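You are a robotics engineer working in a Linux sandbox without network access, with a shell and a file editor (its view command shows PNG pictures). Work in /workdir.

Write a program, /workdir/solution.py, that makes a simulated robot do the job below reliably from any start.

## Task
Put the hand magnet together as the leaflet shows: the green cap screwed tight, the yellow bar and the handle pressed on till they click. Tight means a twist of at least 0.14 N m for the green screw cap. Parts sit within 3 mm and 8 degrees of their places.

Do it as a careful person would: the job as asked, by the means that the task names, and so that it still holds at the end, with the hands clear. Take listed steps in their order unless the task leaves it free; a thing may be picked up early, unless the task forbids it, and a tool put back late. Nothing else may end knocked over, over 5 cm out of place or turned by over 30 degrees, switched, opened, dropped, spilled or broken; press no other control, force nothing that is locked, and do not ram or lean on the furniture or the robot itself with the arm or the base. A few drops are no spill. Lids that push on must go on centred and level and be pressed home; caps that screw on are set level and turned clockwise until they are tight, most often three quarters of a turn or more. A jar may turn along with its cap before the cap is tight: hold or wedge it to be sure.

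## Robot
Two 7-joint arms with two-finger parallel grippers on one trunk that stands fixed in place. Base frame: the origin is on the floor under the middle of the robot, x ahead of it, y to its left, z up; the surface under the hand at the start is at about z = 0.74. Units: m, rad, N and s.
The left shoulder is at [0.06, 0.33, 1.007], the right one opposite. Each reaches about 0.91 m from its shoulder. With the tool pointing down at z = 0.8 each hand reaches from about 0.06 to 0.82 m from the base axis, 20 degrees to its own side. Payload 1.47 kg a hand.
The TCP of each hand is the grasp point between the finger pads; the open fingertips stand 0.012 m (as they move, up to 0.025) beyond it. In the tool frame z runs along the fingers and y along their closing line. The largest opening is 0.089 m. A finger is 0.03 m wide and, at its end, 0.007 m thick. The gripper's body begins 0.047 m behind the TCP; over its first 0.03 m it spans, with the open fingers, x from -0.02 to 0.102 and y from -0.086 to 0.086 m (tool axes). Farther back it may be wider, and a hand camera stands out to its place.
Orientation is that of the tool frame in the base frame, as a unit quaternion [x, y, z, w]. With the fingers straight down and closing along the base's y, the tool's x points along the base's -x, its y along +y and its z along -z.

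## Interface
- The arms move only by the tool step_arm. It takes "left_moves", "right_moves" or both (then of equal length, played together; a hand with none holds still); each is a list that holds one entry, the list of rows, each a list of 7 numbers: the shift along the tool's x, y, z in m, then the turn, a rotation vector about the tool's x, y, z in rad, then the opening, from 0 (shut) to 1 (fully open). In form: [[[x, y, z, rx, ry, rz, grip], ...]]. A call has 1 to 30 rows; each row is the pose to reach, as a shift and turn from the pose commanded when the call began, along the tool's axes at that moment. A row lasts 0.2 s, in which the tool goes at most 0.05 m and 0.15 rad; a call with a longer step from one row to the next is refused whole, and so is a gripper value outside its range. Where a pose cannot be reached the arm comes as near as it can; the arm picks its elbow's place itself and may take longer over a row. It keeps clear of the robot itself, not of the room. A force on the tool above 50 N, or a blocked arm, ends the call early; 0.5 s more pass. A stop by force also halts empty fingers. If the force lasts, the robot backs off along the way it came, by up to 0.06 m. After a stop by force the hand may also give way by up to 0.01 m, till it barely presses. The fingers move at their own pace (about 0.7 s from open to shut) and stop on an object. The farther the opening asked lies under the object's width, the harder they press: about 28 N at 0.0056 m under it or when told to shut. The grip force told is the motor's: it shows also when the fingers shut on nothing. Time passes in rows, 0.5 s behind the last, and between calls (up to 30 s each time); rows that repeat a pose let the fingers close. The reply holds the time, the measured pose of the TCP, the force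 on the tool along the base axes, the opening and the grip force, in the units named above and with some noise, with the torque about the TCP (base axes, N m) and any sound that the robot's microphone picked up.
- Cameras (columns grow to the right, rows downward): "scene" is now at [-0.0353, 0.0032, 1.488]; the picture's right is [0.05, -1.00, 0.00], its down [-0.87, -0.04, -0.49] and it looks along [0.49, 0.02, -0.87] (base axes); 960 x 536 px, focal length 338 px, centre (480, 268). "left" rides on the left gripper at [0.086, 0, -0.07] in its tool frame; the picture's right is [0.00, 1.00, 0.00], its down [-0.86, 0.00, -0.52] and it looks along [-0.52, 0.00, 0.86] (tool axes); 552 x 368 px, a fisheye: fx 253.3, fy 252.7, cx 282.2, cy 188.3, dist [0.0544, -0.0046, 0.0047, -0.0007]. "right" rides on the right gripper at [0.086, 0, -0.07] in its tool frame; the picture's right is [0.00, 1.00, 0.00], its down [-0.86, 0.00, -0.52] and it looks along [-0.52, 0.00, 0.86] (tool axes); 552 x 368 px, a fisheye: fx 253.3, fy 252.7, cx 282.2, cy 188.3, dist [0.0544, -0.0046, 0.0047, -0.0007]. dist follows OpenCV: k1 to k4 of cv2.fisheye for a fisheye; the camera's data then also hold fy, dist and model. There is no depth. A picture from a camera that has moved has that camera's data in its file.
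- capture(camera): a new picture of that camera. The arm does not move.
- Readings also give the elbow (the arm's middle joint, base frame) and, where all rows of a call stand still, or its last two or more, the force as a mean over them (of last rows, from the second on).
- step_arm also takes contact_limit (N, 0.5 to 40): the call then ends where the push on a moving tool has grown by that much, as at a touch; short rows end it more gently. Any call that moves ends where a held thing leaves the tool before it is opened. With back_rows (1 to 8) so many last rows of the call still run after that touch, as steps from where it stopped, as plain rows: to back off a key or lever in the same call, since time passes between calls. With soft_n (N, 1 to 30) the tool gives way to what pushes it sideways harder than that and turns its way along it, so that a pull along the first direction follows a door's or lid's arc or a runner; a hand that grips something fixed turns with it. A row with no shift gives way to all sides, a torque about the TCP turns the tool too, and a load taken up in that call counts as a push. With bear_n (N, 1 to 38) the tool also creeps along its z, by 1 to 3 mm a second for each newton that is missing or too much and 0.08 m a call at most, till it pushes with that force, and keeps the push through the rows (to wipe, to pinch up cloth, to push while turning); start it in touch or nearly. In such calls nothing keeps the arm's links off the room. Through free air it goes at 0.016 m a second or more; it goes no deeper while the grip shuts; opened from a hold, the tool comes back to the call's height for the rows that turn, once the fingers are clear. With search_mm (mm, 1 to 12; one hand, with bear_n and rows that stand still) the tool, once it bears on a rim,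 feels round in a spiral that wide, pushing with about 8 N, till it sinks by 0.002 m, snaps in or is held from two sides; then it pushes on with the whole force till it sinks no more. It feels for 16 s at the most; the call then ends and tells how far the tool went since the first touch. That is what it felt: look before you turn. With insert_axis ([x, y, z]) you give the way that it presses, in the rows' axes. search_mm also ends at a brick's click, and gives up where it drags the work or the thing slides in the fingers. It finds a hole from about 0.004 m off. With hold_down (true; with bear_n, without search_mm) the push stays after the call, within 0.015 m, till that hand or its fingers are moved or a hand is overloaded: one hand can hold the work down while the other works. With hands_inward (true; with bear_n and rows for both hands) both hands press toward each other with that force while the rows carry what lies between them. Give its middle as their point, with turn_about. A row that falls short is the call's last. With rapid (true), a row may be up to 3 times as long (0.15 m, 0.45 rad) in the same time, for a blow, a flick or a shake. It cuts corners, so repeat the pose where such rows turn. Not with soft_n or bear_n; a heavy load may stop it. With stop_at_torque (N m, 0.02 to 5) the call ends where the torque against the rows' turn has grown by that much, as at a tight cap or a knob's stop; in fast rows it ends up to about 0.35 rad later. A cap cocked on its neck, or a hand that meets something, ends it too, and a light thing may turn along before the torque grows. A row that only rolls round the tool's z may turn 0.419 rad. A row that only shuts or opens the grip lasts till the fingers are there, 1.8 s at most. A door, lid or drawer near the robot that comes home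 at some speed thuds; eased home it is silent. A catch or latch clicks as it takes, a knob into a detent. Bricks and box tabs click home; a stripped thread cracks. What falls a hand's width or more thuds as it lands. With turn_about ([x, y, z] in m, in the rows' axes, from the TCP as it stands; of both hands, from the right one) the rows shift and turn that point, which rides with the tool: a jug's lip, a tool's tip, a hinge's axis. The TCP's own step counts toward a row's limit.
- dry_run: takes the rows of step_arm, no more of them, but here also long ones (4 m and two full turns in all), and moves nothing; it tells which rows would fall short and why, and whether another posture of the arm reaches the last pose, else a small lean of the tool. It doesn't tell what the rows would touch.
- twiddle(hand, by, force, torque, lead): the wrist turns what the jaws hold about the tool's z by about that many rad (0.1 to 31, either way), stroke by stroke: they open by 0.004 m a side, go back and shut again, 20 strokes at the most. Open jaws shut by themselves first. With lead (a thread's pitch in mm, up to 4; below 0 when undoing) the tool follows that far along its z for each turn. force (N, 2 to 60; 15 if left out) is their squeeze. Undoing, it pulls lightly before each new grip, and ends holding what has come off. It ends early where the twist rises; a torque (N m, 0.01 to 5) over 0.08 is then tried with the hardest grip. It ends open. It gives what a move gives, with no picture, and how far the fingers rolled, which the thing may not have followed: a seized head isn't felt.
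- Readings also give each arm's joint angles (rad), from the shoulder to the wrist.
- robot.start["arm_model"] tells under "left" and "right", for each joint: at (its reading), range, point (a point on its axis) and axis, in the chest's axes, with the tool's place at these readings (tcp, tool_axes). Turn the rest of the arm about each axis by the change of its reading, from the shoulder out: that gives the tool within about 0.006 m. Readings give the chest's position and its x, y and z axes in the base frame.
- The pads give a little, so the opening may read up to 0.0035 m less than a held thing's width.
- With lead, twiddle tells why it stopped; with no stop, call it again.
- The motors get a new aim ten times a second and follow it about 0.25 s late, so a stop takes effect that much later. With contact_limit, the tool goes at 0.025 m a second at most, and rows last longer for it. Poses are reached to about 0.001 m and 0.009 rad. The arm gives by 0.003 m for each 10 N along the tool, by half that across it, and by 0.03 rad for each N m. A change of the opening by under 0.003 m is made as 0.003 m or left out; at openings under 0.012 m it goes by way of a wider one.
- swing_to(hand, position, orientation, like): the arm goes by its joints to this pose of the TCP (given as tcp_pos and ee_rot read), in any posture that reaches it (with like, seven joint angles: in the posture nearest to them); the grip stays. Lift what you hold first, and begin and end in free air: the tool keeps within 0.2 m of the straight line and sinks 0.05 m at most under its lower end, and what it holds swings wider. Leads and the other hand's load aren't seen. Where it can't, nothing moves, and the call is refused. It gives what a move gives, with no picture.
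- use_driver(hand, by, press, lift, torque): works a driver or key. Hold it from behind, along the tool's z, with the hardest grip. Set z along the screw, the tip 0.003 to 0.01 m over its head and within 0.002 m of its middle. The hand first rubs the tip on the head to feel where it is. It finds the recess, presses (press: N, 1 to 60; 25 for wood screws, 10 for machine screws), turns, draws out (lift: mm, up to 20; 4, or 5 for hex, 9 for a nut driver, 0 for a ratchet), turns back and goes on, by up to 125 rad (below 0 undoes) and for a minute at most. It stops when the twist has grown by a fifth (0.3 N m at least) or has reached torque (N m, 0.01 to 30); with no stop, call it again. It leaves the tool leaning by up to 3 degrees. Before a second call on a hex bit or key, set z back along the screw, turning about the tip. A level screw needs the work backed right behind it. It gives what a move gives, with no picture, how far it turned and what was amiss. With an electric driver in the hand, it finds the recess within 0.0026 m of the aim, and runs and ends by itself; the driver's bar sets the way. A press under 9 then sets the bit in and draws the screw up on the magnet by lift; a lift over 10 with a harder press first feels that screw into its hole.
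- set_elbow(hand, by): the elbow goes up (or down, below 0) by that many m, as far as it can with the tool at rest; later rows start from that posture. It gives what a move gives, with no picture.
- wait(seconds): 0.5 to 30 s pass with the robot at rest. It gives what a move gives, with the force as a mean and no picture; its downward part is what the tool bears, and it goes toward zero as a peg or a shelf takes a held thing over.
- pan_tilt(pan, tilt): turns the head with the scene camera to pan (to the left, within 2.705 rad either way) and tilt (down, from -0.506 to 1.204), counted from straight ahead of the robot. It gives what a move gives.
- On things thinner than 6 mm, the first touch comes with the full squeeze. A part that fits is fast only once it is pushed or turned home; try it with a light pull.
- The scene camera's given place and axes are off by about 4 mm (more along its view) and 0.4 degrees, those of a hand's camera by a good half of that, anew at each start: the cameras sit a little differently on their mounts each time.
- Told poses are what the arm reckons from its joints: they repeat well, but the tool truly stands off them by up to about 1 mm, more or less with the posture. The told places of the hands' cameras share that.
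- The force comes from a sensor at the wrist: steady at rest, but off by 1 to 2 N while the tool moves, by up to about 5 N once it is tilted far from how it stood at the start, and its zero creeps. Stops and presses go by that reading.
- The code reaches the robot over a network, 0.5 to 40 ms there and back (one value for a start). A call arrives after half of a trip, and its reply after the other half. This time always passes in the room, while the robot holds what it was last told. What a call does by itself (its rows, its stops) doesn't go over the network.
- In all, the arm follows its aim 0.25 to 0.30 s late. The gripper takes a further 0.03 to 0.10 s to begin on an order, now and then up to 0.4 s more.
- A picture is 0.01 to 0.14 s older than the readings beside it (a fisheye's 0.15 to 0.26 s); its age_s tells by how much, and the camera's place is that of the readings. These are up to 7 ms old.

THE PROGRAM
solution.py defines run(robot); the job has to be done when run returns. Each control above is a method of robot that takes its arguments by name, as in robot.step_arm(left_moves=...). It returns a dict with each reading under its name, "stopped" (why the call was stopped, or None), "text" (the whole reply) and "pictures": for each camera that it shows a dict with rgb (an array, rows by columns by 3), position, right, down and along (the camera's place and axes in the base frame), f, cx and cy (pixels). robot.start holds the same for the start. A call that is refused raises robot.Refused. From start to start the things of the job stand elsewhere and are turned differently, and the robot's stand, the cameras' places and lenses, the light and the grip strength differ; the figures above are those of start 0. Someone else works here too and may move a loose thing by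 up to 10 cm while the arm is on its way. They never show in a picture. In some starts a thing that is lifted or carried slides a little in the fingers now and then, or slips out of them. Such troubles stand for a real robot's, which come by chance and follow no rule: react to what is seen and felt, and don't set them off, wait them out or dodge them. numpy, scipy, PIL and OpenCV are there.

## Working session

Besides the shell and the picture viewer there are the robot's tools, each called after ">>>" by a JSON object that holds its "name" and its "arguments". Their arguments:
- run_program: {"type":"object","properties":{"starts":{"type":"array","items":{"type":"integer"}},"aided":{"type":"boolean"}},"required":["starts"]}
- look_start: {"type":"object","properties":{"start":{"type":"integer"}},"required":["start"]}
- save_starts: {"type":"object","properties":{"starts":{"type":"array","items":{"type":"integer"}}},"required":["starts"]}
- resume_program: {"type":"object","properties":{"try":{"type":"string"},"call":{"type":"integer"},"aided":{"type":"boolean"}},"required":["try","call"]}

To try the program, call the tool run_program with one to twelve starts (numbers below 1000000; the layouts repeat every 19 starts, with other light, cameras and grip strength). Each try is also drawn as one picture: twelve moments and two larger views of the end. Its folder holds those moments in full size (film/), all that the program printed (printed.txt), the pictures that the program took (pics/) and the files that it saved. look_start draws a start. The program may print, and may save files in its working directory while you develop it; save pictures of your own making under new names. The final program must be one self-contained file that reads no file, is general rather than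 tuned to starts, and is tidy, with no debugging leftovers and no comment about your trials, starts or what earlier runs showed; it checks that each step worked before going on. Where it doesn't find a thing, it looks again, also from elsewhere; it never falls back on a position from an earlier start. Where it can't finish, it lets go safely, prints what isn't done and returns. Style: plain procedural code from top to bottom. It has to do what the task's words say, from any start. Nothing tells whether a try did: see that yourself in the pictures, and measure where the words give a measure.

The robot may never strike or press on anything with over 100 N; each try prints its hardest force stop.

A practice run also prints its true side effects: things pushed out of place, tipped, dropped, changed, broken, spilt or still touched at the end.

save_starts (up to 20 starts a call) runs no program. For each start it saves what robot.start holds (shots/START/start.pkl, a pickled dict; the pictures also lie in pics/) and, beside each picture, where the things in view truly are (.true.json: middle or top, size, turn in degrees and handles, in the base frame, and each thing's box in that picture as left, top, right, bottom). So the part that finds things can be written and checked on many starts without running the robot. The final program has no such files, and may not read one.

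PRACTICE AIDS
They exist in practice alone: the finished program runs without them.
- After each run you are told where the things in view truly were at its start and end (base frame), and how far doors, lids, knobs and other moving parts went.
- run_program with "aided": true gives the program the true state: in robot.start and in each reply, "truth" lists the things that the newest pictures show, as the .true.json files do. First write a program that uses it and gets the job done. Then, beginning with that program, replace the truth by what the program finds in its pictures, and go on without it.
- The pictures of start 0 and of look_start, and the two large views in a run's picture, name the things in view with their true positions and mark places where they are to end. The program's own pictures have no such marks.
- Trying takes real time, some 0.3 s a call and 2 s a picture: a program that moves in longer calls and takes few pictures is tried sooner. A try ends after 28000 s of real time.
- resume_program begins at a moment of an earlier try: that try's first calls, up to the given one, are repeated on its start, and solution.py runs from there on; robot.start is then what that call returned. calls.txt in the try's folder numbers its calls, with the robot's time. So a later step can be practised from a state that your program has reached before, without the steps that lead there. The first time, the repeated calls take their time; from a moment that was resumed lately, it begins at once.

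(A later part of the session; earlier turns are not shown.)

```bash
cd /workdir && ls && wc -l src/*.py
```

```text
build.py
cases.pkl
cases.py
dev.py
dev_hooks.py
digest.py
ed.py
fix.pkl
geo.py
layouts.py
layouts2.py
lib0.py
lib1.py
m0.png
m1.png
m2.png
main0.py
main_collect.py
mont.py
o1.txt
o2.txt
ortho.py
pics
poses.pkl
runs
searches.pkl
searches.py
shape.py
shots
show.py
solution.py
src
src_018
start0
t1.py
t10.py
t11.py
t12.py
t13.py
t14.py
t15.py
t16.py
t17.py
t18.py
t19.py
t2.py
t20.py
t21.py
t22.py
t23.py
t3.py
t4.py
t5.py
t6.py
t7.py
t8.py
t9.py
v.png
v1.png
vw.py
where0.pkl
where1.pkl
where13.pkl
where2.pkl
where3.pkl
where4.pkl
where5.pkl
where6.pkl
where7.pkl
where8.pkl
where9.pkl
  144 src/10_geometry.py
   83 src/20_models.py
  262 src/30_vision.py
  193 src/40_motion.py
  178 src/50_looking.py
  173 src/60_planning.py
  381 src/70_job.py
 1414 total
```

```bash
cd /workdir && cat src/10_geometry.py src/20_models.py
```

```text
"""Puts the hand magnet together: rod, magnet, buffer, spring, cap, bar, handle."""
import itertools

import cv2
import numpy as np
from scipy.spatial.transform import Rotation

X, Y, Z = np.eye(3)


# ---------------------------------------------------------------- poses (4 x 4 matrices)

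def unit(v):
    return v / (np.linalg.norm(v, axis=-1, keepdims=True) + 1e-12)


def first(items):
    return items[0]


def pose(shift=(0, 0, 0), turn=(0, 0, 0)):
    T = np.eye(4)
    T[:3, :3] = Rotation.from_rotvec(turn).as_matrix()
    T[:3, 3] = shift
    return T


def frame(x, y, z, origin):
    return np.r_[np.array([x, y, z, origin]).T, [[0, 0, 0, 1]]]


def turned(axis, degrees):
    return pose(turn=axis * np.radians(degrees))


def carry(T, points):
    """The points moved by a pose, or by each of many poses."""
    return points @ np.swapaxes(T[..., :3, :3], -1, -2) + (T[:3, 3] if T.ndim == 2 else T[:, None, :3, 3])


def turn_of(T):
    return Rotation.from_matrix(T[..., :3, :3]).as_rotvec()


def nudged(T, shift, turn=(0, 0, 0)):
    """T shifted, and turned about its own origin, both along the base axes."""
    return pose(T[:3, 3] + shift, turn) @ pose(-T[:3, 3]) @ T


def alike(T, U, metres, degrees):
    way = np.linalg.inv(T) @ U
    return np.linalg.norm(way[:3, 3]) < metres and np.linalg.norm(turn_of(way)) < np.radians(degrees)


def turn_between(a, b):
    axis = np.cross(a, b)
    return unit(axis + 1e-9 * X) * np.arctan2(np.linalg.norm(axis), a @ b)


# ---------------------------------------------------------------- solids, in mm

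def box(low, high, bevel=0, T=np.eye(4)):
    low, high = np.array(low) / 1e3, np.array(high) / 1e3
    return dict(frame=T @ pose((low + high) / 2), half=abs(high - low) / 2 - bevel / 1e3,
                bevel=bevel / 1e3, ring=-1.0)


def tube(start, end, radius, bore=0):
    start, end = np.array(start) / 1e3, np.array(end) / 1e3
    ring = (radius + bore) / 2e3 if bore else 0.0
    return dict(frame=pose((start + end) / 2, turn_between(Z, unit(end - start))),
                half=np.array([radius / 1e3 - ring, 1.0, np.linalg.norm(end - start) / 2]),
                bevel=0.0, ring=ring)


def disc(low, high, radius, bore=0, at=(0, 0)):
    return tube((*at, low), (*at, high), radius, bore)


def placed(solids, T):
    return [dict(solid, frame=T @ solid["frame"]) for solid in solids]


def distance_to(solids):
    """Gives the function that tells how far points lie outside these solids."""
    inverse = np.linalg.inv([solid["frame"] for solid in solids]).astype(np.float32)
    axes, origin = inverse[:, :3, :3].transpose(1, 0, 2), inverse[:, :3, 3].T[..., None]
    half, bevel, ring = (np.float32([solid[key] for solid in solids]).T[..., None]
                         for key in ("half", "bevel", "ring"))

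    def distance(points):
        q = abs(axes @ points.reshape(-1, 3).T.astype(np.float32) + origin)
        q[0] = np.where(ring < 0, q[0], abs(np.sqrt(q[0] ** 2 + q[1] ** 2) - ring))
        q -= half
        outside = np.sqrt((np.maximum(q, 0) ** 2).sum(0)) + np.minimum(q.max(0), 0)
        return (outside - bevel).min(0).reshape(points.shape[:-1])

    return distance


def spread(half, step):
    count = max(1, round(2 * half / step))
    return (np.arange(count) + 0.5) / count * 2 * half - half


def outline(solids, step):
    """Rows of point, direction and radius: sharp edges (radius 0) and the axes of round sides."""
    rows = []
    for solid in solids:
        half, ring, own = solid["half"], solid["ring"], []
        if ring < 0:
            for along, u, v in ((X, Y, Z), (Y, Z, X), (Z, X, Y)):
                own += [[*(s * along + half * (i * u + j * v)), *along, radius]
                        for s in spread(half @ along, step) for i in (-1, 1) for j in (-1, 1)
                        for radius in {solid["bevel"], -solid["bevel"]}]
        else:
            for radius in (ring + half[0], ring - half[0])[:1 + (ring > 0)]:
                own += [[radius * np.cos(a), radius * np.sin(a), z, -np.sin(a), np.cos(a), 0, 0]
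                        for a in spread(np.pi, step / radius) for z in (-half[2], half[2])]
            own += [[0, 0, z, 0, 0, 1, side * (ring + half[0])]
                    for z in spread(half[2], step) for side in (-1, 1)]
        own = np.array(own)
        rows.append(np.c_[carry(solid["frame"], own[:, :3]),
                          own[:, 3:6] @ solid["frame"][:3, :3].T, own[:, 6]])
    return np.vstack(rows)


def skin(solids, step):
    """Points all over the surfaces of these solids."""
    points = []
    for solid in solids:
        half = solid["half"] + solid["bevel"]
        if solid["ring"] >= 0:
            half = half * X + solid["ring"] * (X + Y) + half[0] * Y + half * Z
        ticks = [np.linspace(-h, h, int(2 * h / step + 1e-6) + 2) for h in half]
        grid = np.stack(np.meshgrid(*ticks), -1).reshape(-1, 3)
        grid = grid[(abs(grid) > half - 1e-6).any(1)]
        if solid["ring"] >= 0:
            grid[:, :2] = unit(grid[:, :2]) * abs(grid[:, :2]).max(1, keepdims=True)
            grid = grid[np.hypot(*grid[:, :2].T) >= solid["ring"] - solid["half"][0]]
        points.append(carry(solid["frame"], grid))
    return np.vstack(points)


# ---------------------------------------------------------------- the things of the job

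TABLE_Z, BOARD_Z = 0.740, 0.749
TABLE = [dict(box((-212, -900, -60), (600, 900, -9)), ground=True)]
BOARD = [dict(solid, ground=True) for solid in (box((-119.3, -278.5, -9), (119.3, 278.5, 0.7)),
                                                box((34, 104, 0.7), (86, 156, 7)),
                                                disc(0, 3, 27, at=(-30, -200)))]
BOARD += [box((-5, -35, 0.7), (65, 35, 20))] + [
    disc(0, height, 3.5, at=at) for at, height in
    (((-10, 210), 10), ((-50, 130), 7), ((-60, 50), 16), ((-60, -60), 8), ((60, -120), 14))]
CAN_SEAT = pose((0.03, 0, 0.0015))
LEAFLETS = [box((0, -900, 0), (150, 500, 285), T=pose((0.135, 0, -0.009)) @ turned(Y, 15))]
TRUNK = [box((-150, -270, 0), (110, 270, 1080))]
CAN = [disc(0, 62, 23, 20.6)]
SOLIDS = dict(
    rod=[disc(0, 3.6, 19), disc(3.6, 102.7, 3.75), disc(102.7, 104, 2.65)],
    magnet=[disc(0.7, 11.7, 19, 4.9)],
    buffer=[disc(0.7, 8.9, 14, 4.5)],
    spring=[disc(0.4, 33, 7.7, 5.8)],
    cap=[disc(1.2, 15.8, 26.3, 4.5), disc(0.6, 1.2, 29.6, 25)],
    bar=[box((-20.6, -8.3, 10.3), (20.6, 8.3, 20), bevel=3.5), disc(0.7, 10.3, 7.7, 5)],
    handle=[tube((-26, 0, 105.3), (26, 0, 105.3), 8.7), disc(0.6, 11.2, 30.3, 27.5)]
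    + [tube((side * x0, 0, z0), (side * x1, 0, z1), 1.5) for side in (-1, 1)
       for x0, z0, x1, z1 in ((30, 8, 35, 29), (35, 29, 35, 99), (35, 99, 29, 105.3))])


def tip_reach(width):
    """How far the fingertips stand beyond the TCP at this opening."""
    return np.interp(width, (0, .022, .036, .0486, .062, .076, .0889),
                     (.0248, .0251, .0245, .0232, .0205, .0168, .0124))


def fingers(width):
    y, z = width * 500, tip_reach(width) * 1e3
    return [box((-16, side * y, z - back), (16, side * (y + thick), z - front))
            for side in (-1, 1) for front, back, thick in ((0, 11, 7), (11, 43, 12))]


def hand_body(width):
    y, z = width * 500, tip_reach(width) * 1e3
    return ([tube((0, side * (y + 12), z - 44), (0, side * (y + 34), z - 72), 14) for side in (-1, 1)]
            + [box((-25, -53, -75), (25, 53, -46)), box((-38, -53, -155), (38, 53, -75)),
               box((-58, -20, -120), (-30, 20, -83)), disc(-200, -155, 42)])


EYE = np.array([0.086, 0, -0.07])
CAMERA_BODY = [box((73, -14, -98), (111, 14, -64)), tube((35, 0, -122), (90, 0, -92), 9)]


def make_model(solids, step, colour=None, tinted=1, rests=()):
    """A thing's solids with its outline and skin. The first `tinted` solids have its colour;
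    rests lists how it may lie, as (lean in degrees, count of headings, their span)."""
    model = dict(solids=solids, edges=outline(solids, step), skin=skin(solids, 2 * step), colour=colour,
                 round=all(solid["ring"] >= 0 and solid["frame"][2, 2] > 0.999 for solid in solids))
    if colour:
        points = skin(solids[:tinted], 0.002)
        middle = points.mean(0)
        cloud = np.random.default_rng(0).uniform(points.min(0) - 0.012, points.max(0) + 0.012, (20000, 3))
        gap = distance_to(solids[:tinted])(cloud)
        model.update(middle=middle, core=cloud[gap < 0][:40], halo=cloud[abs(gap - 0.01) < 0.002][:30],
                     size=min(0.04, np.linalg.norm(points - middle, axis=1).max()),
                     extent=np.linalg.norm(model["skin"] - middle, axis=1).max(),
                     tint=0.3 if colour in ("light", "grey") else 0.7, rests=[])
        for lean, count, span in rests:
            for heading in np.arange(count) * span / count:
                T = turned(Z, heading) @ turned(X, lean) @ pose(-middle)
                model["rests"].append(pose(-Z * carry(T, model["skin"])[:, 2].min()) @ T)
    return model


RING_RESTS = ((0, 1, 360), (30, 6, 360), (90, 6, 180))
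MODELS = dict(
    board=make_model(BOARD, 0.004),
    can=make_model(CAN, 0.002),
    cap=make_model(SOLIDS["cap"], 0.003, "green", 2, ((0, 1, 360), (25, 6, 360), (180, 1, 360))),
    handle=make_model(SOLIDS["handle"], 0.003, "green", 1, ((0, 12, 180), (100, 36, 360))),
    rod=make_model(SOLIDS["rod"], 0.0025, "yellow", 2, ((0, 1, 360), (99, 36, 360))),
    bar=make_model(SOLIDS["bar"], 0.0015, "yellow", 2, ((0, 12, 180), (90, 24, 360), (180, 12, 180))),
    magnet=make_model(SOLIDS["magnet"], 0.002, "dark", 1, RING_RESTS),
    buffer=make_model(SOLIDS["buffer"], 0.002, "light", 1, RING_RESTS),
    spring=make_model(SOLIDS["spring"], 0.0015, "grey", 1, ((0, 1, 360), (90, 12, 180))))
```

```bash
cd /workdir && cat src/30_vision.py
```

```text
# ---------------------------------------------------------------- pictures

def project(view, points):
    """Pixel columns and rows of points in the base frame."""
    x, y, z = np.moveaxis((points - view["pose"][:3, 3]) @ view["pose"][:3, :3], -1, 0)
    scale = 1 / np.maximum(z, 1e-3)
    if view["dist"] is not None:
        radius = np.hypot(x, y) + 1e-12
        angle = np.arctan2(radius, z)
        scale = angle * np.polyval([*view["dist"][::-1], 1], np.minimum(angle, 1.5) ** 2) / radius
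    return np.stack([x * scale, y * scale], -1) * view["focal"] + view["centre"]


def sample(image, pixels):
    pixels = np.float32(pixels)
    return cv2.remap(image, pixels[..., 0], pixels[..., 1], cv2.INTER_LINEAR)


def make_view(picture, tool=None, width=None, fix=np.eye(4)):
    """A picture with its camera, its colour gradients and the mask of what it shows of the bench."""
    camera = frame(*(picture[key] for key in ("right", "down", "along", "position")))
    camera = pose(camera[:3, 3], turn_of(camera))
    rgb = cv2.GaussianBlur(np.float32(picture["rgb"]), (0, 0), 0.6)
    level = cv2.GaussianBlur(rgb.mean(2), (0, 0), 3)[..., None] + 40
    view = dict(pose=camera @ fix, rgb=rgb, dist=picture.get("dist"),
                focal=np.array([picture["f"], picture.get("fy", picture["f"])]),
                centre=np.array([picture["cx"], picture["cy"]]),
                gx=cv2.Scharr(rgb, -1, 1, 0) / 32 / level, gy=cv2.Scharr(rgb, -1, 0, 1) / 32 / level)
    free = np.zeros(rgb.shape[:2], np.float32)
    free[3:-3, 3:-3] = 1
    if tool is not None:
        rows, columns = np.indices(free.shape)
        free *= np.hypot(columns - picture["cx"], rows - picture["cy"]) < 1.1 * picture["f"]
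        for solid in placed(fingers(width) + hand_body(width)[:3], tool):
            hull = cv2.convexHull(np.int32(project(view, skin([solid], 0.01)).round()))
            cv2.fillConvexPoly(free, hull, 0)
    view["free"] = cv2.erode(free, np.ones((7, 7)))
    return view


def visible_edges(edges, distance, eye):
    """Those points of an outline that are seen from the eye, with their directions."""
    points, along, radius = edges[:, :3], edges[:, 3:6], edges[:, 6:]
    away = points - eye
    away -= along * (away * along).sum(1, keepdims=True)
    sine = np.minimum(abs(radius) / np.linalg.norm(away, axis=1, keepdims=True), 1)
    away = unit(away)
    points = points + radius * np.sqrt(1 - sine ** 2) * np.cross(along, away) - abs(radius) * sine * away
    ray, travelled, seen = unit(eye - points), np.zeros(len(points)), np.ones(len(points), bool)
    for step in 0.0007 * 1.25 ** np.arange(15):
        gap = distance(points + ray * travelled[:, None])
        seen &= gap > -0.0002
        travelled += np.maximum(gap, step)
    return points[seen], along[seen]


def match_edges(view, points, along, reach):
    """For edge points of a model: how their pixels move across the edge when they move, how
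    many pixels off the picture's edge lies, and how well it matches (0 to 1)."""
    pixels = project(view, points)
    slope = (project(view, points[:, None] + 1e-4 * np.eye(3)) - pixels[:, None]) / 1e-4
    tangent = unit((slope * along[..., None]).sum(1))
    normal = tangent[:, ::-1] * [1, -1]
    offsets = np.arange(-2.5 * reach - 1, 2.5 * reach + 1.1, 0.5)
    line = pixels[:, None] + offsets[:, None] * normal[:, None]
    gx, gy = sample(view["gx"], line), sample(view["gy"], line)
    nx, ny = np.float32(normal.T)[..., None, None]
    across = np.sqrt(((gx * nx + gy * ny) ** 2).sum(2))
    strength = np.maximum(across - np.sqrt(((gx * ny - gy * nx) ** 2).sum(2)), 0)[:, 1:-1] ** 2
    before, here, after = across[:, :-2], across[:, 1:-1], across[:, 2:]
    offsets = offsets[1:-1] + 0.25 * (after - before) / np.maximum(2 * here - before - after, 1e-6)
    match = (strength / (strength + 0.04 ** 2) * ((here > before) & (here >= after))
             * np.exp(-0.5 * (offsets / reach) ** 2))
    best = np.arange(len(points)), match.argmax(1)
    return (slope * normal[:, None]).sum(2), np.where(match[best] > 0, offsets[best], 0), match[best]


def in_sight(view, model, T, cover=()):
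    """The model's edge points that this view shows when it stands at T, in the model's frame."""
    eye = carry(np.linalg.inv(T), view["pose"][:3, 3])
    solids = model["solids"] + placed(cover, np.linalg.inv(T))
    points, along = visible_edges(model["edges"], distance_to(solids), eye)
    free = sample(view["free"], project(view, carry(T, points))[None])[0] > 0.5 if len(points) else []
    return points[free], along[free]


def edge_equations(view, points, along, reach):
    """Weighted rows that tie a shift and a turn about the base origin to the edges' offsets."""
    if not len(points):
        return np.zeros((0, 6)), np.zeros(0)
    slope, offset, match = match_edges(view, points, along, reach)
    weight = np.sqrt(match)
    return np.c_[slope, np.cross(points, slope)] * weight[:, None], offset * weight


def about(T):
    """Turns a shift and turn along T's own axes into one about the base origin."""
    R = T[:3, :3]
    return np.block([[R, np.cross(T[:3, 3], R.T).T], [np.zeros((3, 3)), R]])


def fit(model, T, views, slack, cover=(), axes=None, reaches=(4, 3, 2, 1.5, 1)):
    """The pose near T at which the model's edges lie on those of the pictures. slack is how
    far it may be expected to shift along and turn about the given axes (else its own)."""
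    axes = T if axes is None else axes
    stiffness, moved, own = np.diag(1 / np.square(slack)), np.zeros(6), np.linalg.inv(axes) @ T
    stiffness[3:, 3:] += 1e8 * model["round"] * np.outer(own[:3, 2], own[:3, 2])
    for reach in reaches:
        seen = [(view, *in_sight(view, model, T, cover)) for view in views]
        for _ in range(2):
            rows = [edge_equations(view, carry(T, points), along @ T[:3, :3].T, reach)
                    for view, points, along in seen]
            A, b = np.vstack([A for A, _ in rows]) @ about(axes), np.concatenate([b for _, b in rows])
            step = np.linalg.solve(A.T @ A + stiffness, A.T @ b - stiffness @ moved)
            axes, moved = axes @ pose(step[:3], step[3:]), moved + step
            T = axes @ own
    return T


def calibrate(board, views, pivot):
    """Fits the board's pose and the error in a camera's mounting to views taken while the
    hand turned about the upright through the pivot."""
    stiffness = np.diag(1 / np.square([0.01, 0.01, 1e-5, 0.003, 0.003, 0.05] + [0.003] * 3 + [0.005] * 3))
    fix = np.eye(4)
    for reach in np.repeat((10, 7, 5, 3, 2, 1.5, 1), 3):
        H, g = stiffness.copy(), -stiffness @ np.r_[np.zeros(6), fix[:3, 3], turn_of(fix)]
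        for view in views:
            view = dict(view, pose=view["pose"] @ fix)
            points, along = in_sight(view, MODELS["board"], board)
            A, b = edge_equations(view, carry(board, points), along @ board[:3, :3].T, reach)
            A = np.c_[A @ about(pose(pivot)), -A @ about(view["pose"])]
            H, g = H + A.T @ A, g + A.T @ b
        step = np.linalg.solve(H, g)
        board, fix = pose(pivot + step[:3], step[3:6]) @ pose(-pivot) @ board, fix @ pose(step[6:9], step[9:])
    return board, fix


def edge_score(model, T, views, cover=()):
    """The share of the model's visible outline that the pictures bear out."""
    matches = [np.zeros(10)]
    for view in views:
        points, along = in_sight(view, model, T, cover)
        if len(points):
            matches.append(match_edges(view, carry(T, points), along @ T[:3, :3].T, 1)[2])
    return np.concatenate(matches).mean()


def ramp(x, start, end):
    return np.clip((x - start) / (end - start), 0, 1)


def add_colours(view, board):
    """Maps of how much each pixel has each part's colour, judged against the board's wood."""
    pixels = project(view, carry(board, skin([box((-110, -270, 0), (110, 270, 0))], 0.01)))[None]
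    shown = sample(view["free"], pixels) > 0.5
    wood = np.median(sample(view["rgb"], pixels)[shown], 0) if shown.sum() > 50 else (158, 130, 92)
    red, light, blue = np.moveaxis(np.log((view["rgb"] + 4) / (np.float32(wood) + 4)), -1, 0)
    around = np.float32(cv2.medianBlur(np.uint8(view["rgb"]), 61))
    change = np.log((view["rgb"] + 4) / (around + 4))
    green = ramp(red - light, -0.35, -0.55)
    grey = ramp(blue - light, 0.08, 0.2) * (1 - green)
    odd = ramp(np.linalg.norm(change, axis=2), 0.08, 0.25)
    view["colours"] = dict(green=green, yellow=ramp(blue - light, -0.2, -0.45),
                           dark=grey * ramp(light, -0.15, -0.4), grey=grey * odd,
                           light=grey * odd * ramp(light, -0.2, 0.15), brightness=light)


def uncovered(view, solids):
    """The mask of what a view shows beside these solids."""
    mask = view["free"].copy()
    for solid in solids:
        if solid.get("ground"):
            continue
        points = skin([solid], 0.01)
        if ((points - view["pose"][:3, 3]) @ view["pose"][:3, 2]).min() > 0:
            cv2.fillConvexPoly(mask, cv2.convexHull(np.int32(project(view, points).round())), 0)
    return cv2.erode(mask, np.ones((3, 3)))


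def colour_share(layers, points):
    """The mean of a colour map over the views that show each point."""
    total = sum(sample(layer, project(view, points)) for view, layer in layers)
    return total[..., 0] / (total[..., 1] + 0.2)


def colour_layers(model, views, cover):
    masks = [uncovered(view, cover) for view in views]
    return [(view, np.dstack([view["colours"][model["colour"]] * mask, mask])) for view, mask in zip(views, masks)]


def judge(model, T, layers, cover):
    """How well a part at T agrees with the pictures' edges and colours, and whether it could rest there."""
    gap = distance_to(cover)(carry(T, model["skin"])).min()
    tint = colour_share(layers, carry(T, model["core"])[None]).mean()
    return (edge_score(model, T, [view for view, _ in layers], cover) * ramp(tint, 0, model["tint"])
            * ramp(gap, -0.008, -0.002) * ramp(gap, 0.009, 0.003))


def polish(model, T, layers, cover, rounds):
    """Fits a part from T and from poses scattered round the best so far; gives score and pose."""
    views, random = [view for view, _ in layers], np.random.default_rng(0)
    swing = min(0.25, 0.012 / model["extent"])
    best, start = (0.0, T), T
    for _ in range(rounds):
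        T = fit(model, start, views, (0.01, 0.01, 0.01, 0.2, 0.2, 0.2), cover)
        best = max(best, (judge(model, T, layers, cover), T), key=first)
        start = (best[1] @ pose(model["middle"] + random.normal(0, 0.002, 3), random.normal(0, swing, 3))
                 @ pose(-model["middle"]))
    return best


def best_layers(layers, point):
    """The nearest few of the views that show this point."""
    return sorted(layers, key=lambda layer: np.linalg.norm(layer[0]["pose"][:3, 3] - point)
                  - sample(layer[1], project(layer[0], point)[None, None])[0, 0, 1])[:4]


def search(model, views, spots, cover):
    """Looks for a part over a grid of spots on the bench; gives score and pose of the best find."""
    layers = colour_layers(model, views, cover)
    shares = [np.float32(colour_share(layers, spots + height * Z)) for height in (0.004, 0.014)]
    contrast = np.max([cv2.GaussianBlur(share, (0, 0), 1.5) - cv2.GaussianBlur(share, (0, 0), 8)
                       for share in shares], 0)
    finds = [(0.0, np.eye(4), layers)]
    while contrast.max() > 0.06 and len(finds) < 40:
        place = spots.reshape(-1, 3)[contrast.argmax()]
        away = np.linalg.norm(spots - place, axis=2)
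        contrast[away < 0.025] = 0
        near, close, guesses = spots[away < model["size"]], best_layers(layers, place + 0.01 * Z), []
        for rest in model["rests"]:
            score = (colour_share(close, near[:, None] + carry(rest, model["core"])).mean(1)
                     - 0.5 * colour_share(close, near[:, None] + carry(rest, model["halo"])).mean(1))
            guesses.append((score.max(), pose(near[score.argmax()]) @ rest))
        guesses.sort(key=first, reverse=True)
        for _ in range(4):
            if guesses:
                T = guesses[0][1]
                finds.append((*polish(model, T, close, cover, 1), close))
                guesses = [guess for guess in guesses if guess[1][:3, 2] @ T[:3, 2] < 0.8]
    finds.sort(key=first, reverse=True)
    return max((polish(model, T, close, cover, 6) for _, T, close in finds[:3]), key=first)


def grid(xs, ys, z):
    return np.stack(np.meshgrid(xs, ys, [z]), -1)[:, :, 0]


def board_in(view):
    """The pose of the work board in a picture of the whole bench: a patch of wood of its size."""
    spots = grid(np.arange(0.1, 1.0, 0.005), np.arange(-0.7, 0.7, 0.005), BOARD_Z)
    rgb = sample(view["rgb"], project(view, spots)) + 4
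    warmth = np.log(rgb[..., 0] / rgb[..., 2])
    wood, finds = np.float32(ramp(warmth - np.percentile(warmth, 40), 0.15, 0.35)), []
    patch = grid(*[np.arange(-70, 71) * 0.005] * 2, 0)
    for heading in range(-30, 31, 2):
        beyond = (abs(carry(turned(Z, -heading), patch)) - BOARD[0]["half"])[..., :2].max(2)
        inner, rim = beyond < 0, abs(beyond - 0.015) < 0.015
        match = cv2.filter2D(wood, -1, inner / inner.sum() - rim / rim.sum())
        finds.append((match.max(), pose(spots.reshape(-1, 3)[match.argmax()]) @ turned(Z, heading)))
    return fit(MODELS["board"], max(finds, key=first)[1], [view], (0.01, 0.01, 1e-6, 1e-6, 1e-6, 0.05))
```

```bash
cd /workdir && cat src/40_motion.py src/50_looking.py
```

```text
# ---------------------------------------------------------------- arms

FULL_OPENING = 0.0889
DOWN = turned(Y, 180)
EASY_JOINTS = np.array([0.5, -0.3, 0, 2.1, 0, 1.2, 0])
JOINT_WEIGHTS = np.array([0.3, 0.3, 1, 0.1, 0.3, 0.3, 0.02])
LONGEST_SWING = np.array([1, 1, 1, 1, 1, 1, 2.5])
LEAST_ELBOW_BEND = 0.6

link = {}    # the robot, its last reply and the snaps heard
hands = {}   # by side: the arm's model, the pose and opening last asked for, its load, its corrections
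where = {}   # the poses of the things that have been found
fitted = []  # the parts that are on or in the can


def arm_poses(side, joints):
    """For rows of joint angles: the tool's poses, the joints' axes and points on these."""
    model = hands[side]["model"]
    T, axes, anchors = np.tile(hands[side]["chest"], (len(joints), 1, 1)), [], []
    for angles, at, axis, point in zip(joints.T, model["at"], model["axis"], model["point"]):
        step = np.tile(np.eye(4), (len(joints), 1, 1))
        step[:, :3, :3] = Rotation.from_rotvec(np.outer(angles - at, unit(np.array(axis)))).as_matrix()
        step[:, :3, 3] = point - step[:, :3, :3] @ point
        T = T @ step
        axes.append(T[:, :3, :3] @ axis)
        anchors.append(T[:, :3, :3] @ point + T[:, :3, 3])
    return T @ frame(*model["tool_axes"], model["tcp"]), np.stack(axes, 1), np.stack(anchors, 1)


def reach_for(side, goals, joints):
    """Joint angles for each goal, found from these, and how awkward they are (huge if out of reach)."""
    low, high = np.array(hands[side]["model"]["range"]).T
    low[3] = LEAST_ELBOW_BEND
    for count in range(45):
        tools, axes, anchors = arm_poses(side, joints)
        error = np.c_[goals[:, :3, 3] - tools[:, :3, 3],
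                      0.3 * turn_of(goals[:, :3, :3] @ tools[:, :3, :3].transpose(0, 2, 1))]
        J = np.concatenate([np.cross(axes, tools[:, None, :3, 3] - anchors), 0.3 * axes], 2)
        cramp = np.maximum(low + 0.45 - joints, 0) - np.maximum(joints - high + 0.45, 0)
        ease = (cramp - 0.3 * JOINT_WEIGHTS * (joints - EASY_JOINTS)) * (np.arange(7) < 6) * (count < 38)
        wanted = error[..., None] - J.transpose(0, 2, 1) @ ease[..., None]
        step = (J @ np.linalg.solve(J.transpose(0, 2, 1) @ J + 1e-4 * np.eye(6), wanted))[..., 0] + ease
        joints = joints + step / np.maximum(1, abs(step).max(1, keepdims=True) / 0.4)
        joints[:, :6] = np.clip(joints[:, :6], low[:6] + 0.05, high[:6] - 0.05)
        joints[:, 6] = (joints[:, 6] + np.pi) % (2 * np.pi) - np.pi
    return joints, (np.square(joints - EASY_JOINTS) @ JOINT_WEIGHTS + 30 * np.square(cramp).sum(1)
                    + 1e3 * (np.linalg.norm(error, axis=1) > 0.002))


def postures(side, goals):
    """The easiest joint angles for each goal, and how awkward they are."""
    seeds = [[*EASY_JOINTS[:4], *wrist, 0] for wrist in ((0, 1.2), (1.3, 1), (-1.3, 1), (0, -0.6))]
    joints, cost = reach_for(side, np.repeat(goals, 4, 0), np.tile(seeds, (len(goals), 1)))
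    best = 4 * np.arange(len(goals)) + cost.reshape(-1, 4).argmin(1)
    return joints[best], cost[best]


def wound_back(side, T, span):
    """T rolled about its z so that the wrist has room for a clockwise roll by span."""
    joints = postures(side, [T])[0][0]
    return T @ pose(turn=Z * (joints[6] * hands[side]["sign"] - span / 2))


def bench(*left_out):
    """The solids of the table and of all that is known to be on it."""
    return placed(TABLE, where["board"]) + [solid for name, T in where.items() if name not in left_out
                                            for solid in placed(MODELS[name]["solids"], T)]


def obstacles(*left_out):
    return bench(*left_out) + placed(LEAFLETS, where["board"]) + TRUNK if "board" in where else TRUNK


def arm_clearance(side, joints, distance):
    """For rows of joint angles, how far forearm and wrist stay from the obstacles."""
    tools, _, anchors = arm_poses(side, joints)
    ends = np.stack([anchors[:, 3], anchors[:, 5], tools[:, :3, 3] - 0.25 * tools[:, :3, 2]], 1)
    share = np.linspace(0, 1, 10)[:, None, None, None]
    return distance(ends[:, :2] * share + ends[:, 1:] * (1 - share)).min((0, 2)) - 0.06


def hand_skin(width, load=()):
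    return np.r_[skin([*fingers(width), *load], 0.006), skin(hand_body(width) + CAMERA_BODY, 0.015)]


def command(name, **arguments):
    link["reply"] = getattr(link["robot"], name)(**arguments)
    link["snaps"] += "snap" in str(link["reply"].get("heard"))
    log_call(name, arguments)  #DEV
    return link["reply"]


def reading(side, key):
    return np.array(link["reply"][f"{side}_{key}"])


def told_tool(side):
    return pose(reading(side, "tcp_pos"), Rotation.from_quat(reading(side, "ee_rot")).as_rotvec())


def tool(side):
    """The tool's pose, corrected by what its camera last saw of the board."""
    return hands[side]["drift"] @ told_tool(side)


def send(side, steps, **options):
    """Plays rows of shift and turn; tells whether they ran to their end."""
    hand, last = hands[side], np.array(steps[-1])
    rows = [[*map(float, step), min(1.0, hand["width"] / FULL_OPENING)] for step in steps]
    stopped = command("step_arm", **{f"{side}_moves": [rows]}, **options)["stopped"]
    if stopped:
        last *= (np.linalg.inv(hand["aim"]) @ told_tool(side))[:3, 3] @ last[:3] / (last[:3] @ last[:3] + 1e-9)
    hand["aim"] = hand["aim"] @ pose(last[:3], last[3:])
    if "bear_n" in options or not alike(hand["aim"], told_tool(side), 0.002, 1.5):
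        hand["aim"] = told_tool(side)
    return not stopped


def glide(side, T, pace=0.03, **options):
    """Moves the tool straight to T, by pace metres a row; tells whether it got there."""
    way = np.linalg.inv(hands[side]["drift"] @ hands[side]["aim"]) @ T
    if alike(way, np.eye(4), 0.0001, 0.05):
        return True
    count = int(min(30, 1 + max(np.linalg.norm(way[:3, 3]) / pace, np.linalg.norm(turn_of(way)) / 0.13)))
    steps = np.outer(np.arange(1, count + 1) / count, np.r_[way[:3, 3], turn_of(way)])
    return send(side, steps, **options) and alike(tool(side), T, 0.005, 3)


def set_fingers(side, width):
    if width != hands[side]["width"]:
        hands[side]["width"] = width
        send(side, np.zeros((2, 6)))


def swing(side, T, joints):
    """Takes the arm to T by its joints, or else straight; tells whether nothing stopped it."""
    told = np.linalg.inv(hands[side]["drift"]) @ T
    try:
        command("swing_to", hand=side, position=told[:3, 3].tolist(), like=joints.tolist(),
                orientation=Rotation.from_matrix(told[:3, :3]).as_quat().tolist())
        hands[side]["aim"] = told if alike(told, told_tool(side), 0.002, 1.5) else told_tool(side)
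    except link["robot"].Refused:
        log("REFUSED swing", side, T[:3, 3], joints, reading(side, "joint angles"), traceback.format_exc().splitlines()[-1])  #DEV
        glide(side, T)
    return not link["reply"]["stopped"]


def joint_path(corners, longest):
    """Rows of joint angles from the first corner on by way of the others, in steps no longer than given."""
    return np.vstack([np.linspace(a, b, 2 + int((abs(b - a) / longest).max()))[1:]
                      for a, b in zip(corners, corners[1:])])


def travel(side, goal, joints=None):
    """Takes the tool and its load up over everything, across and down; tells whether it got to the goal."""
    points, distance = hand_skin(reading(side, "opening"), hands[side]["load"]), distance_to(obstacles())
    top = max([BOARD_Z + 0.07] + [carry(T, MODELS[name]["skin"])[:, 2].max() for name, T in where.items()])
    seeds = np.array([reading(side, "joint angles"), postures(side, [goal])[0][0] if joints is None else joints])
    routes = []
    for level in top + np.array([0.03, 0.06, 0.1, 0.15]) + 0.1 * (len(where) < 4):
        ends = np.array([nudged(T, Z * max(0, level - carry(T, points)[:, 2].min())) for T in (tool(side), goal)])
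        (begin, end), cost = reach_for(side, ends, seeds)
        for bend in (0, 0.3, 0.6):
            corners = [begin, (begin + end) / 2 * (1 - bend) + EASY_JOINTS * bend, end] if bend else [begin, end]
            path = joint_path(corners, LONGEST_SWING / 10)
            gap = min(distance(carry(arm_poses(side, path)[0], points)).min(),
                      arm_clearance(side, path, distance).min())
            routes.append((min(gap, 0.02) - (cost.max() > 500), ends, joint_path(corners, LONGEST_SWING)))
    _, ends, stops = max(routes, key=first)
    if not alike(ends[0], tool(side), 0.005, 3) and not glide(side, ends[0]) and link["reply"]["stopped"]:
        return False
    for T, joints in zip([*arm_poses(side, stops)[0][:-1], ends[1]], stops):
        if not swing(side, T, joints):
            return False
    return alike(tool(side), ends[1], 0.02, 10) and glide(side, goal)


def approach(side, goal, joints=None):
    """Goes straight to a goal that is near, else over the top."""
    return glide(side, goal) if alike(tool(side), goal, 0.07, 20) else travel(side, goal, joints)


def park(side):
    sign = hands[side]["sign"]
    goal = pose((0.22, 0.55 * sign, 1.02)) @ turned(Z, 90 * sign) @ DOWN
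    if not alike(tool(side), goal, 0.03, 10):
        travel(side, goal)


def make_way(side):
    park("left" if side == "right" else "right")


# ---------------------------------------------------------------- looking

UPRIGHT = (0.003, 0.003, 1e-6, 1e-6, 1e-6, 1e-6)
RESTING = (0.01, 0.01, 0.0005, 0.003, 0.003, 0.2)
BENCH_SPOTS = grid(np.arange(-0.24, 0.13, 0.004), np.arange(-0.46, 0.46, 0.004), -0.004)
LOOKOUTS = [(-0.05, 0.15), (-0.05, -0.15), (-0.12, 0), (-0.08, 0.33), (-0.08, -0.33), (0.03, 0)]
EASIEST_FIRST = ("cap", "handle", "rod", "bar", "magnet", "buffer", "spring")

last_seen = {}  # by name, where a part that is now missing was last
doubts = []     # names and places of finds that a closer look did not bear out


def take_picture(side):
    command("wait", seconds=0.5)
    picture = link["robot"].capture(camera=side)["pictures"][side]
    return picture, told_tool(side), float(reading(side, "opening"))


def registered(side, shot):
    """The view of a hand's picture, set right by the board in it; corrects the tool's pose too."""
    view, board = make_view(*shot, hands[side]["fix"]), where["board"]
    cover = bench("board")[1:] + placed(hands[side]["load"], shot[1])
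    seen = fit(MODELS["board"], board, [view], (0.001,) * 3 + (0.003,) * 3, cover)
    hands[side]["drift"] = board @ np.linalg.inv(seen)
    view["pose"] = hands[side]["drift"] @ view["pose"]
    add_colours(view, board)
    log_view(side, shot, view, cover)  #DEV
    return view


def look(side):
    return registered(side, take_picture(side))


def turn_and_look(side, spot):
    """Four pictures, a quarter turn apart, from as nearly over a spot as the hand has room to turn."""
    spot = carry(where["board"], carry(np.linalg.inv(where["board"]), spot).clip((-0.14, -0.4, 0), (0.04, 0.4, 0)))
    make_way(side)
    set_fingers(side, 0.02)
    T = wound_back(side, pose((*spot[:2], 0.99 if "handle" in fitted else 0.93)) @ DOWN, 1.5 * np.pi)
    if not travel(side, T):
        return []
    shots = [take_picture(side)]
    for quarter in (90, 180, 270):
        glide(side, T @ turned(Z, quarter))
        shots.append(take_picture(side))
    return shots


def find_board():
    for side in hands:
        park(side)
    for pan, tilt in ((0, 1.0), (0.3, 0.85), (-0.3, 0.85), (0, 1.2)):
        command("pan_tilt", pan=pan, tilt=tilt)
        view = make_view(link["robot"].capture(camera="scene")["pictures"]["scene"])
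        board = board_in(view)
        if edge_score(MODELS["board"], board, [view]) > 0.35:
            return board
    raise RuntimeError("the work board is not in sight")


def survey_board():
    """Finds board and can, calibrates both hands' cameras on them, and gives the views taken."""
    where["board"] = find_board()
    views = []
    for (side, hand), lookout in zip(hands.items(), LOOKOUTS):
        shots = turn_and_look(side, carry(where["board"], np.array([*lookout, 0])))
        board, hand["fix"] = calibrate(where["board"], [make_view(*shot) for shot in shots], tool(side)[:3, 3])
        if not views:
            where["board"] = pose((*board[:2, 3], BOARD_Z), turn_of(board) * Z)
        views += [registered(side, shot) for shot in shots]
    where["can"] = fit(MODELS["can"], where["board"] @ CAN_SEAT, views, UPRIGHT, bench("can"))
    return views


def tidied(name, T):
    """A part's pose, set level where it is so within the fit's error. A round part gets a level x axis."""
    model = MODELS[name]
    T = T @ pose(model["middle"])
    if name in ("magnet", "buffer", "spring") and T[2, 2] < 0:
        T = T @ turned(X, 180)
    if model["round"]:
        T = T @ pose(turn=Z * np.arctan2(-T[2, 0], T[2, 1]))
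    up = T[2, :3]
    level = unit(up * (abs(up) > 0.003 / model["extent"]))
    return T @ pose(turn=turn_between(level, up)) @ pose(-model["middle"])


def refit(name, T, views, slack):
    """Score and pose of a part that is expected at T, within a slack along the base axes."""
    model, cover = MODELS[name], bench(name)
    T = fit(model, T, views, slack, cover, pose(carry(T, model["middle"])), (6, 4, 3, 2, 1.5, 1))
    return edge_score(model, T, views, cover), T


def missing():
    return [name for name in EASIEST_FIRST if name not in where]


def search_views(views, leniency=0.0):
    """Looks in these views for the parts whose places are not known."""
    for name in missing():
        places = [place for doubted, place in doubts if doubted == name]
        ruled_out = [box((-15, -15, -3), (15, 15, 3), T=pose(place)) for place in places
                     if sum(np.linalg.norm(place - other) < 0.01 for other in places) > 1]
        score, T = search(MODELS[name], views, carry(where["board"], BENCH_SPOTS), bench() + ruled_out)
        if score > (0.6 if name in ("cap", "magnet", "buffer") else 0.45) - leniency:
            T = tidied(name, T)
            near = [view for view, _ in best_layers(colour_layers(MODELS[name], views, bench()), T[:3, 3])]
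            where[name] = refit(name, T, near, (0.003, 0.003, 0.003, 1e-6, 1e-6, 0.03))[1]
        log_part("search %.2f" % score, name, where.get(name, T))  #DEV


def search_from(spot, leniency=0.0):
    side = "left" if spot[1] > 0 else "right"
    views = [registered(side, shot) for shot in turn_and_look(side, spot)]
    if views:
        search_views(views, leniency)


def middle_of(name):
    return carry(where[name], MODELS[name]["middle"])


def forget(name, doubted=False):
    last_seen[name] = middle_of(name)
    del where[name]
    if doubted:
        doubts.append((name, last_seen[name]))


def find_missing():
    """Looks from one place after another for parts that are not where they were last seen. What
    shows only far off is looked at again from over it."""
    spots = [last_seen[name] for name in missing() if name in last_seen]
    spots += [carry(where["board"], np.array([*lookout, 0])) for lookout in LOOKOUTS]
    for leniency in (0, 0.15):
        for spot in spots:
            sought = missing()
            if not sought:
                return
            search_from(spot, leniency)
            for name in sought:
                if name in where and np.linalg.norm((middle_of(name) - spot)[:2]) > 0.13 and not leniency:
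                    forget(name)
                    search_from(last_seen[name])
        doubts.clear()
    if missing():
        raise RuntimeError(f"the {missing()[0]} is nowhere to be seen")


def clear_sight(name, eyes):
    """How clear (0 to 1) the sight of a part is from each of these places."""
    lines = middle_of(name) + (eyes[..., None, :] - middle_of(name)) * np.linspace(0.25, 1, 50)[:, None]
    return ramp(distance_to(bench(name, "board"))(lines).min(-1), 0.002, 0.015)


def still_there(name, view):
    """Tells whether a part lies where it was last seen, as far as the view shows. Forgets it if
    not, and likewise its neighbours."""
    eye = view["pose"][:3, 3]
    for other in [other for other in EASIEST_FIRST if other in where and other not in (name, *fitted)]:
        model, T = MODELS[other], where[other]
        plain = len(in_sight(view, model, T, bench(other))[0]) > 0.3 * len(model["edges"])
        if plain and clear_sight(other, eye) > 0.5 and np.linalg.norm(T[:3, 3] - eye) < 0.25:
            log("neighbour", other, "%.2f" % refit(other, T, [view], RESTING)[0])  #DEV
            if refit(other, T, [view], RESTING)[0] < 0.2:
                forget(other, doubted=True)
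    if clear_sight(name, eye) == 0:
        log("NOTE hidden")  #DEV
        return True
    score, T = refit(name, where[name], [view], RESTING)
    log_part("there %.2f" % score, name, T)  #DEV
    if score > 0.3 and alike(T, where[name], 0.006, 8):
        where[name] = T
    else:
        forget(name, doubted=score < 0.3)
    return name in where
```

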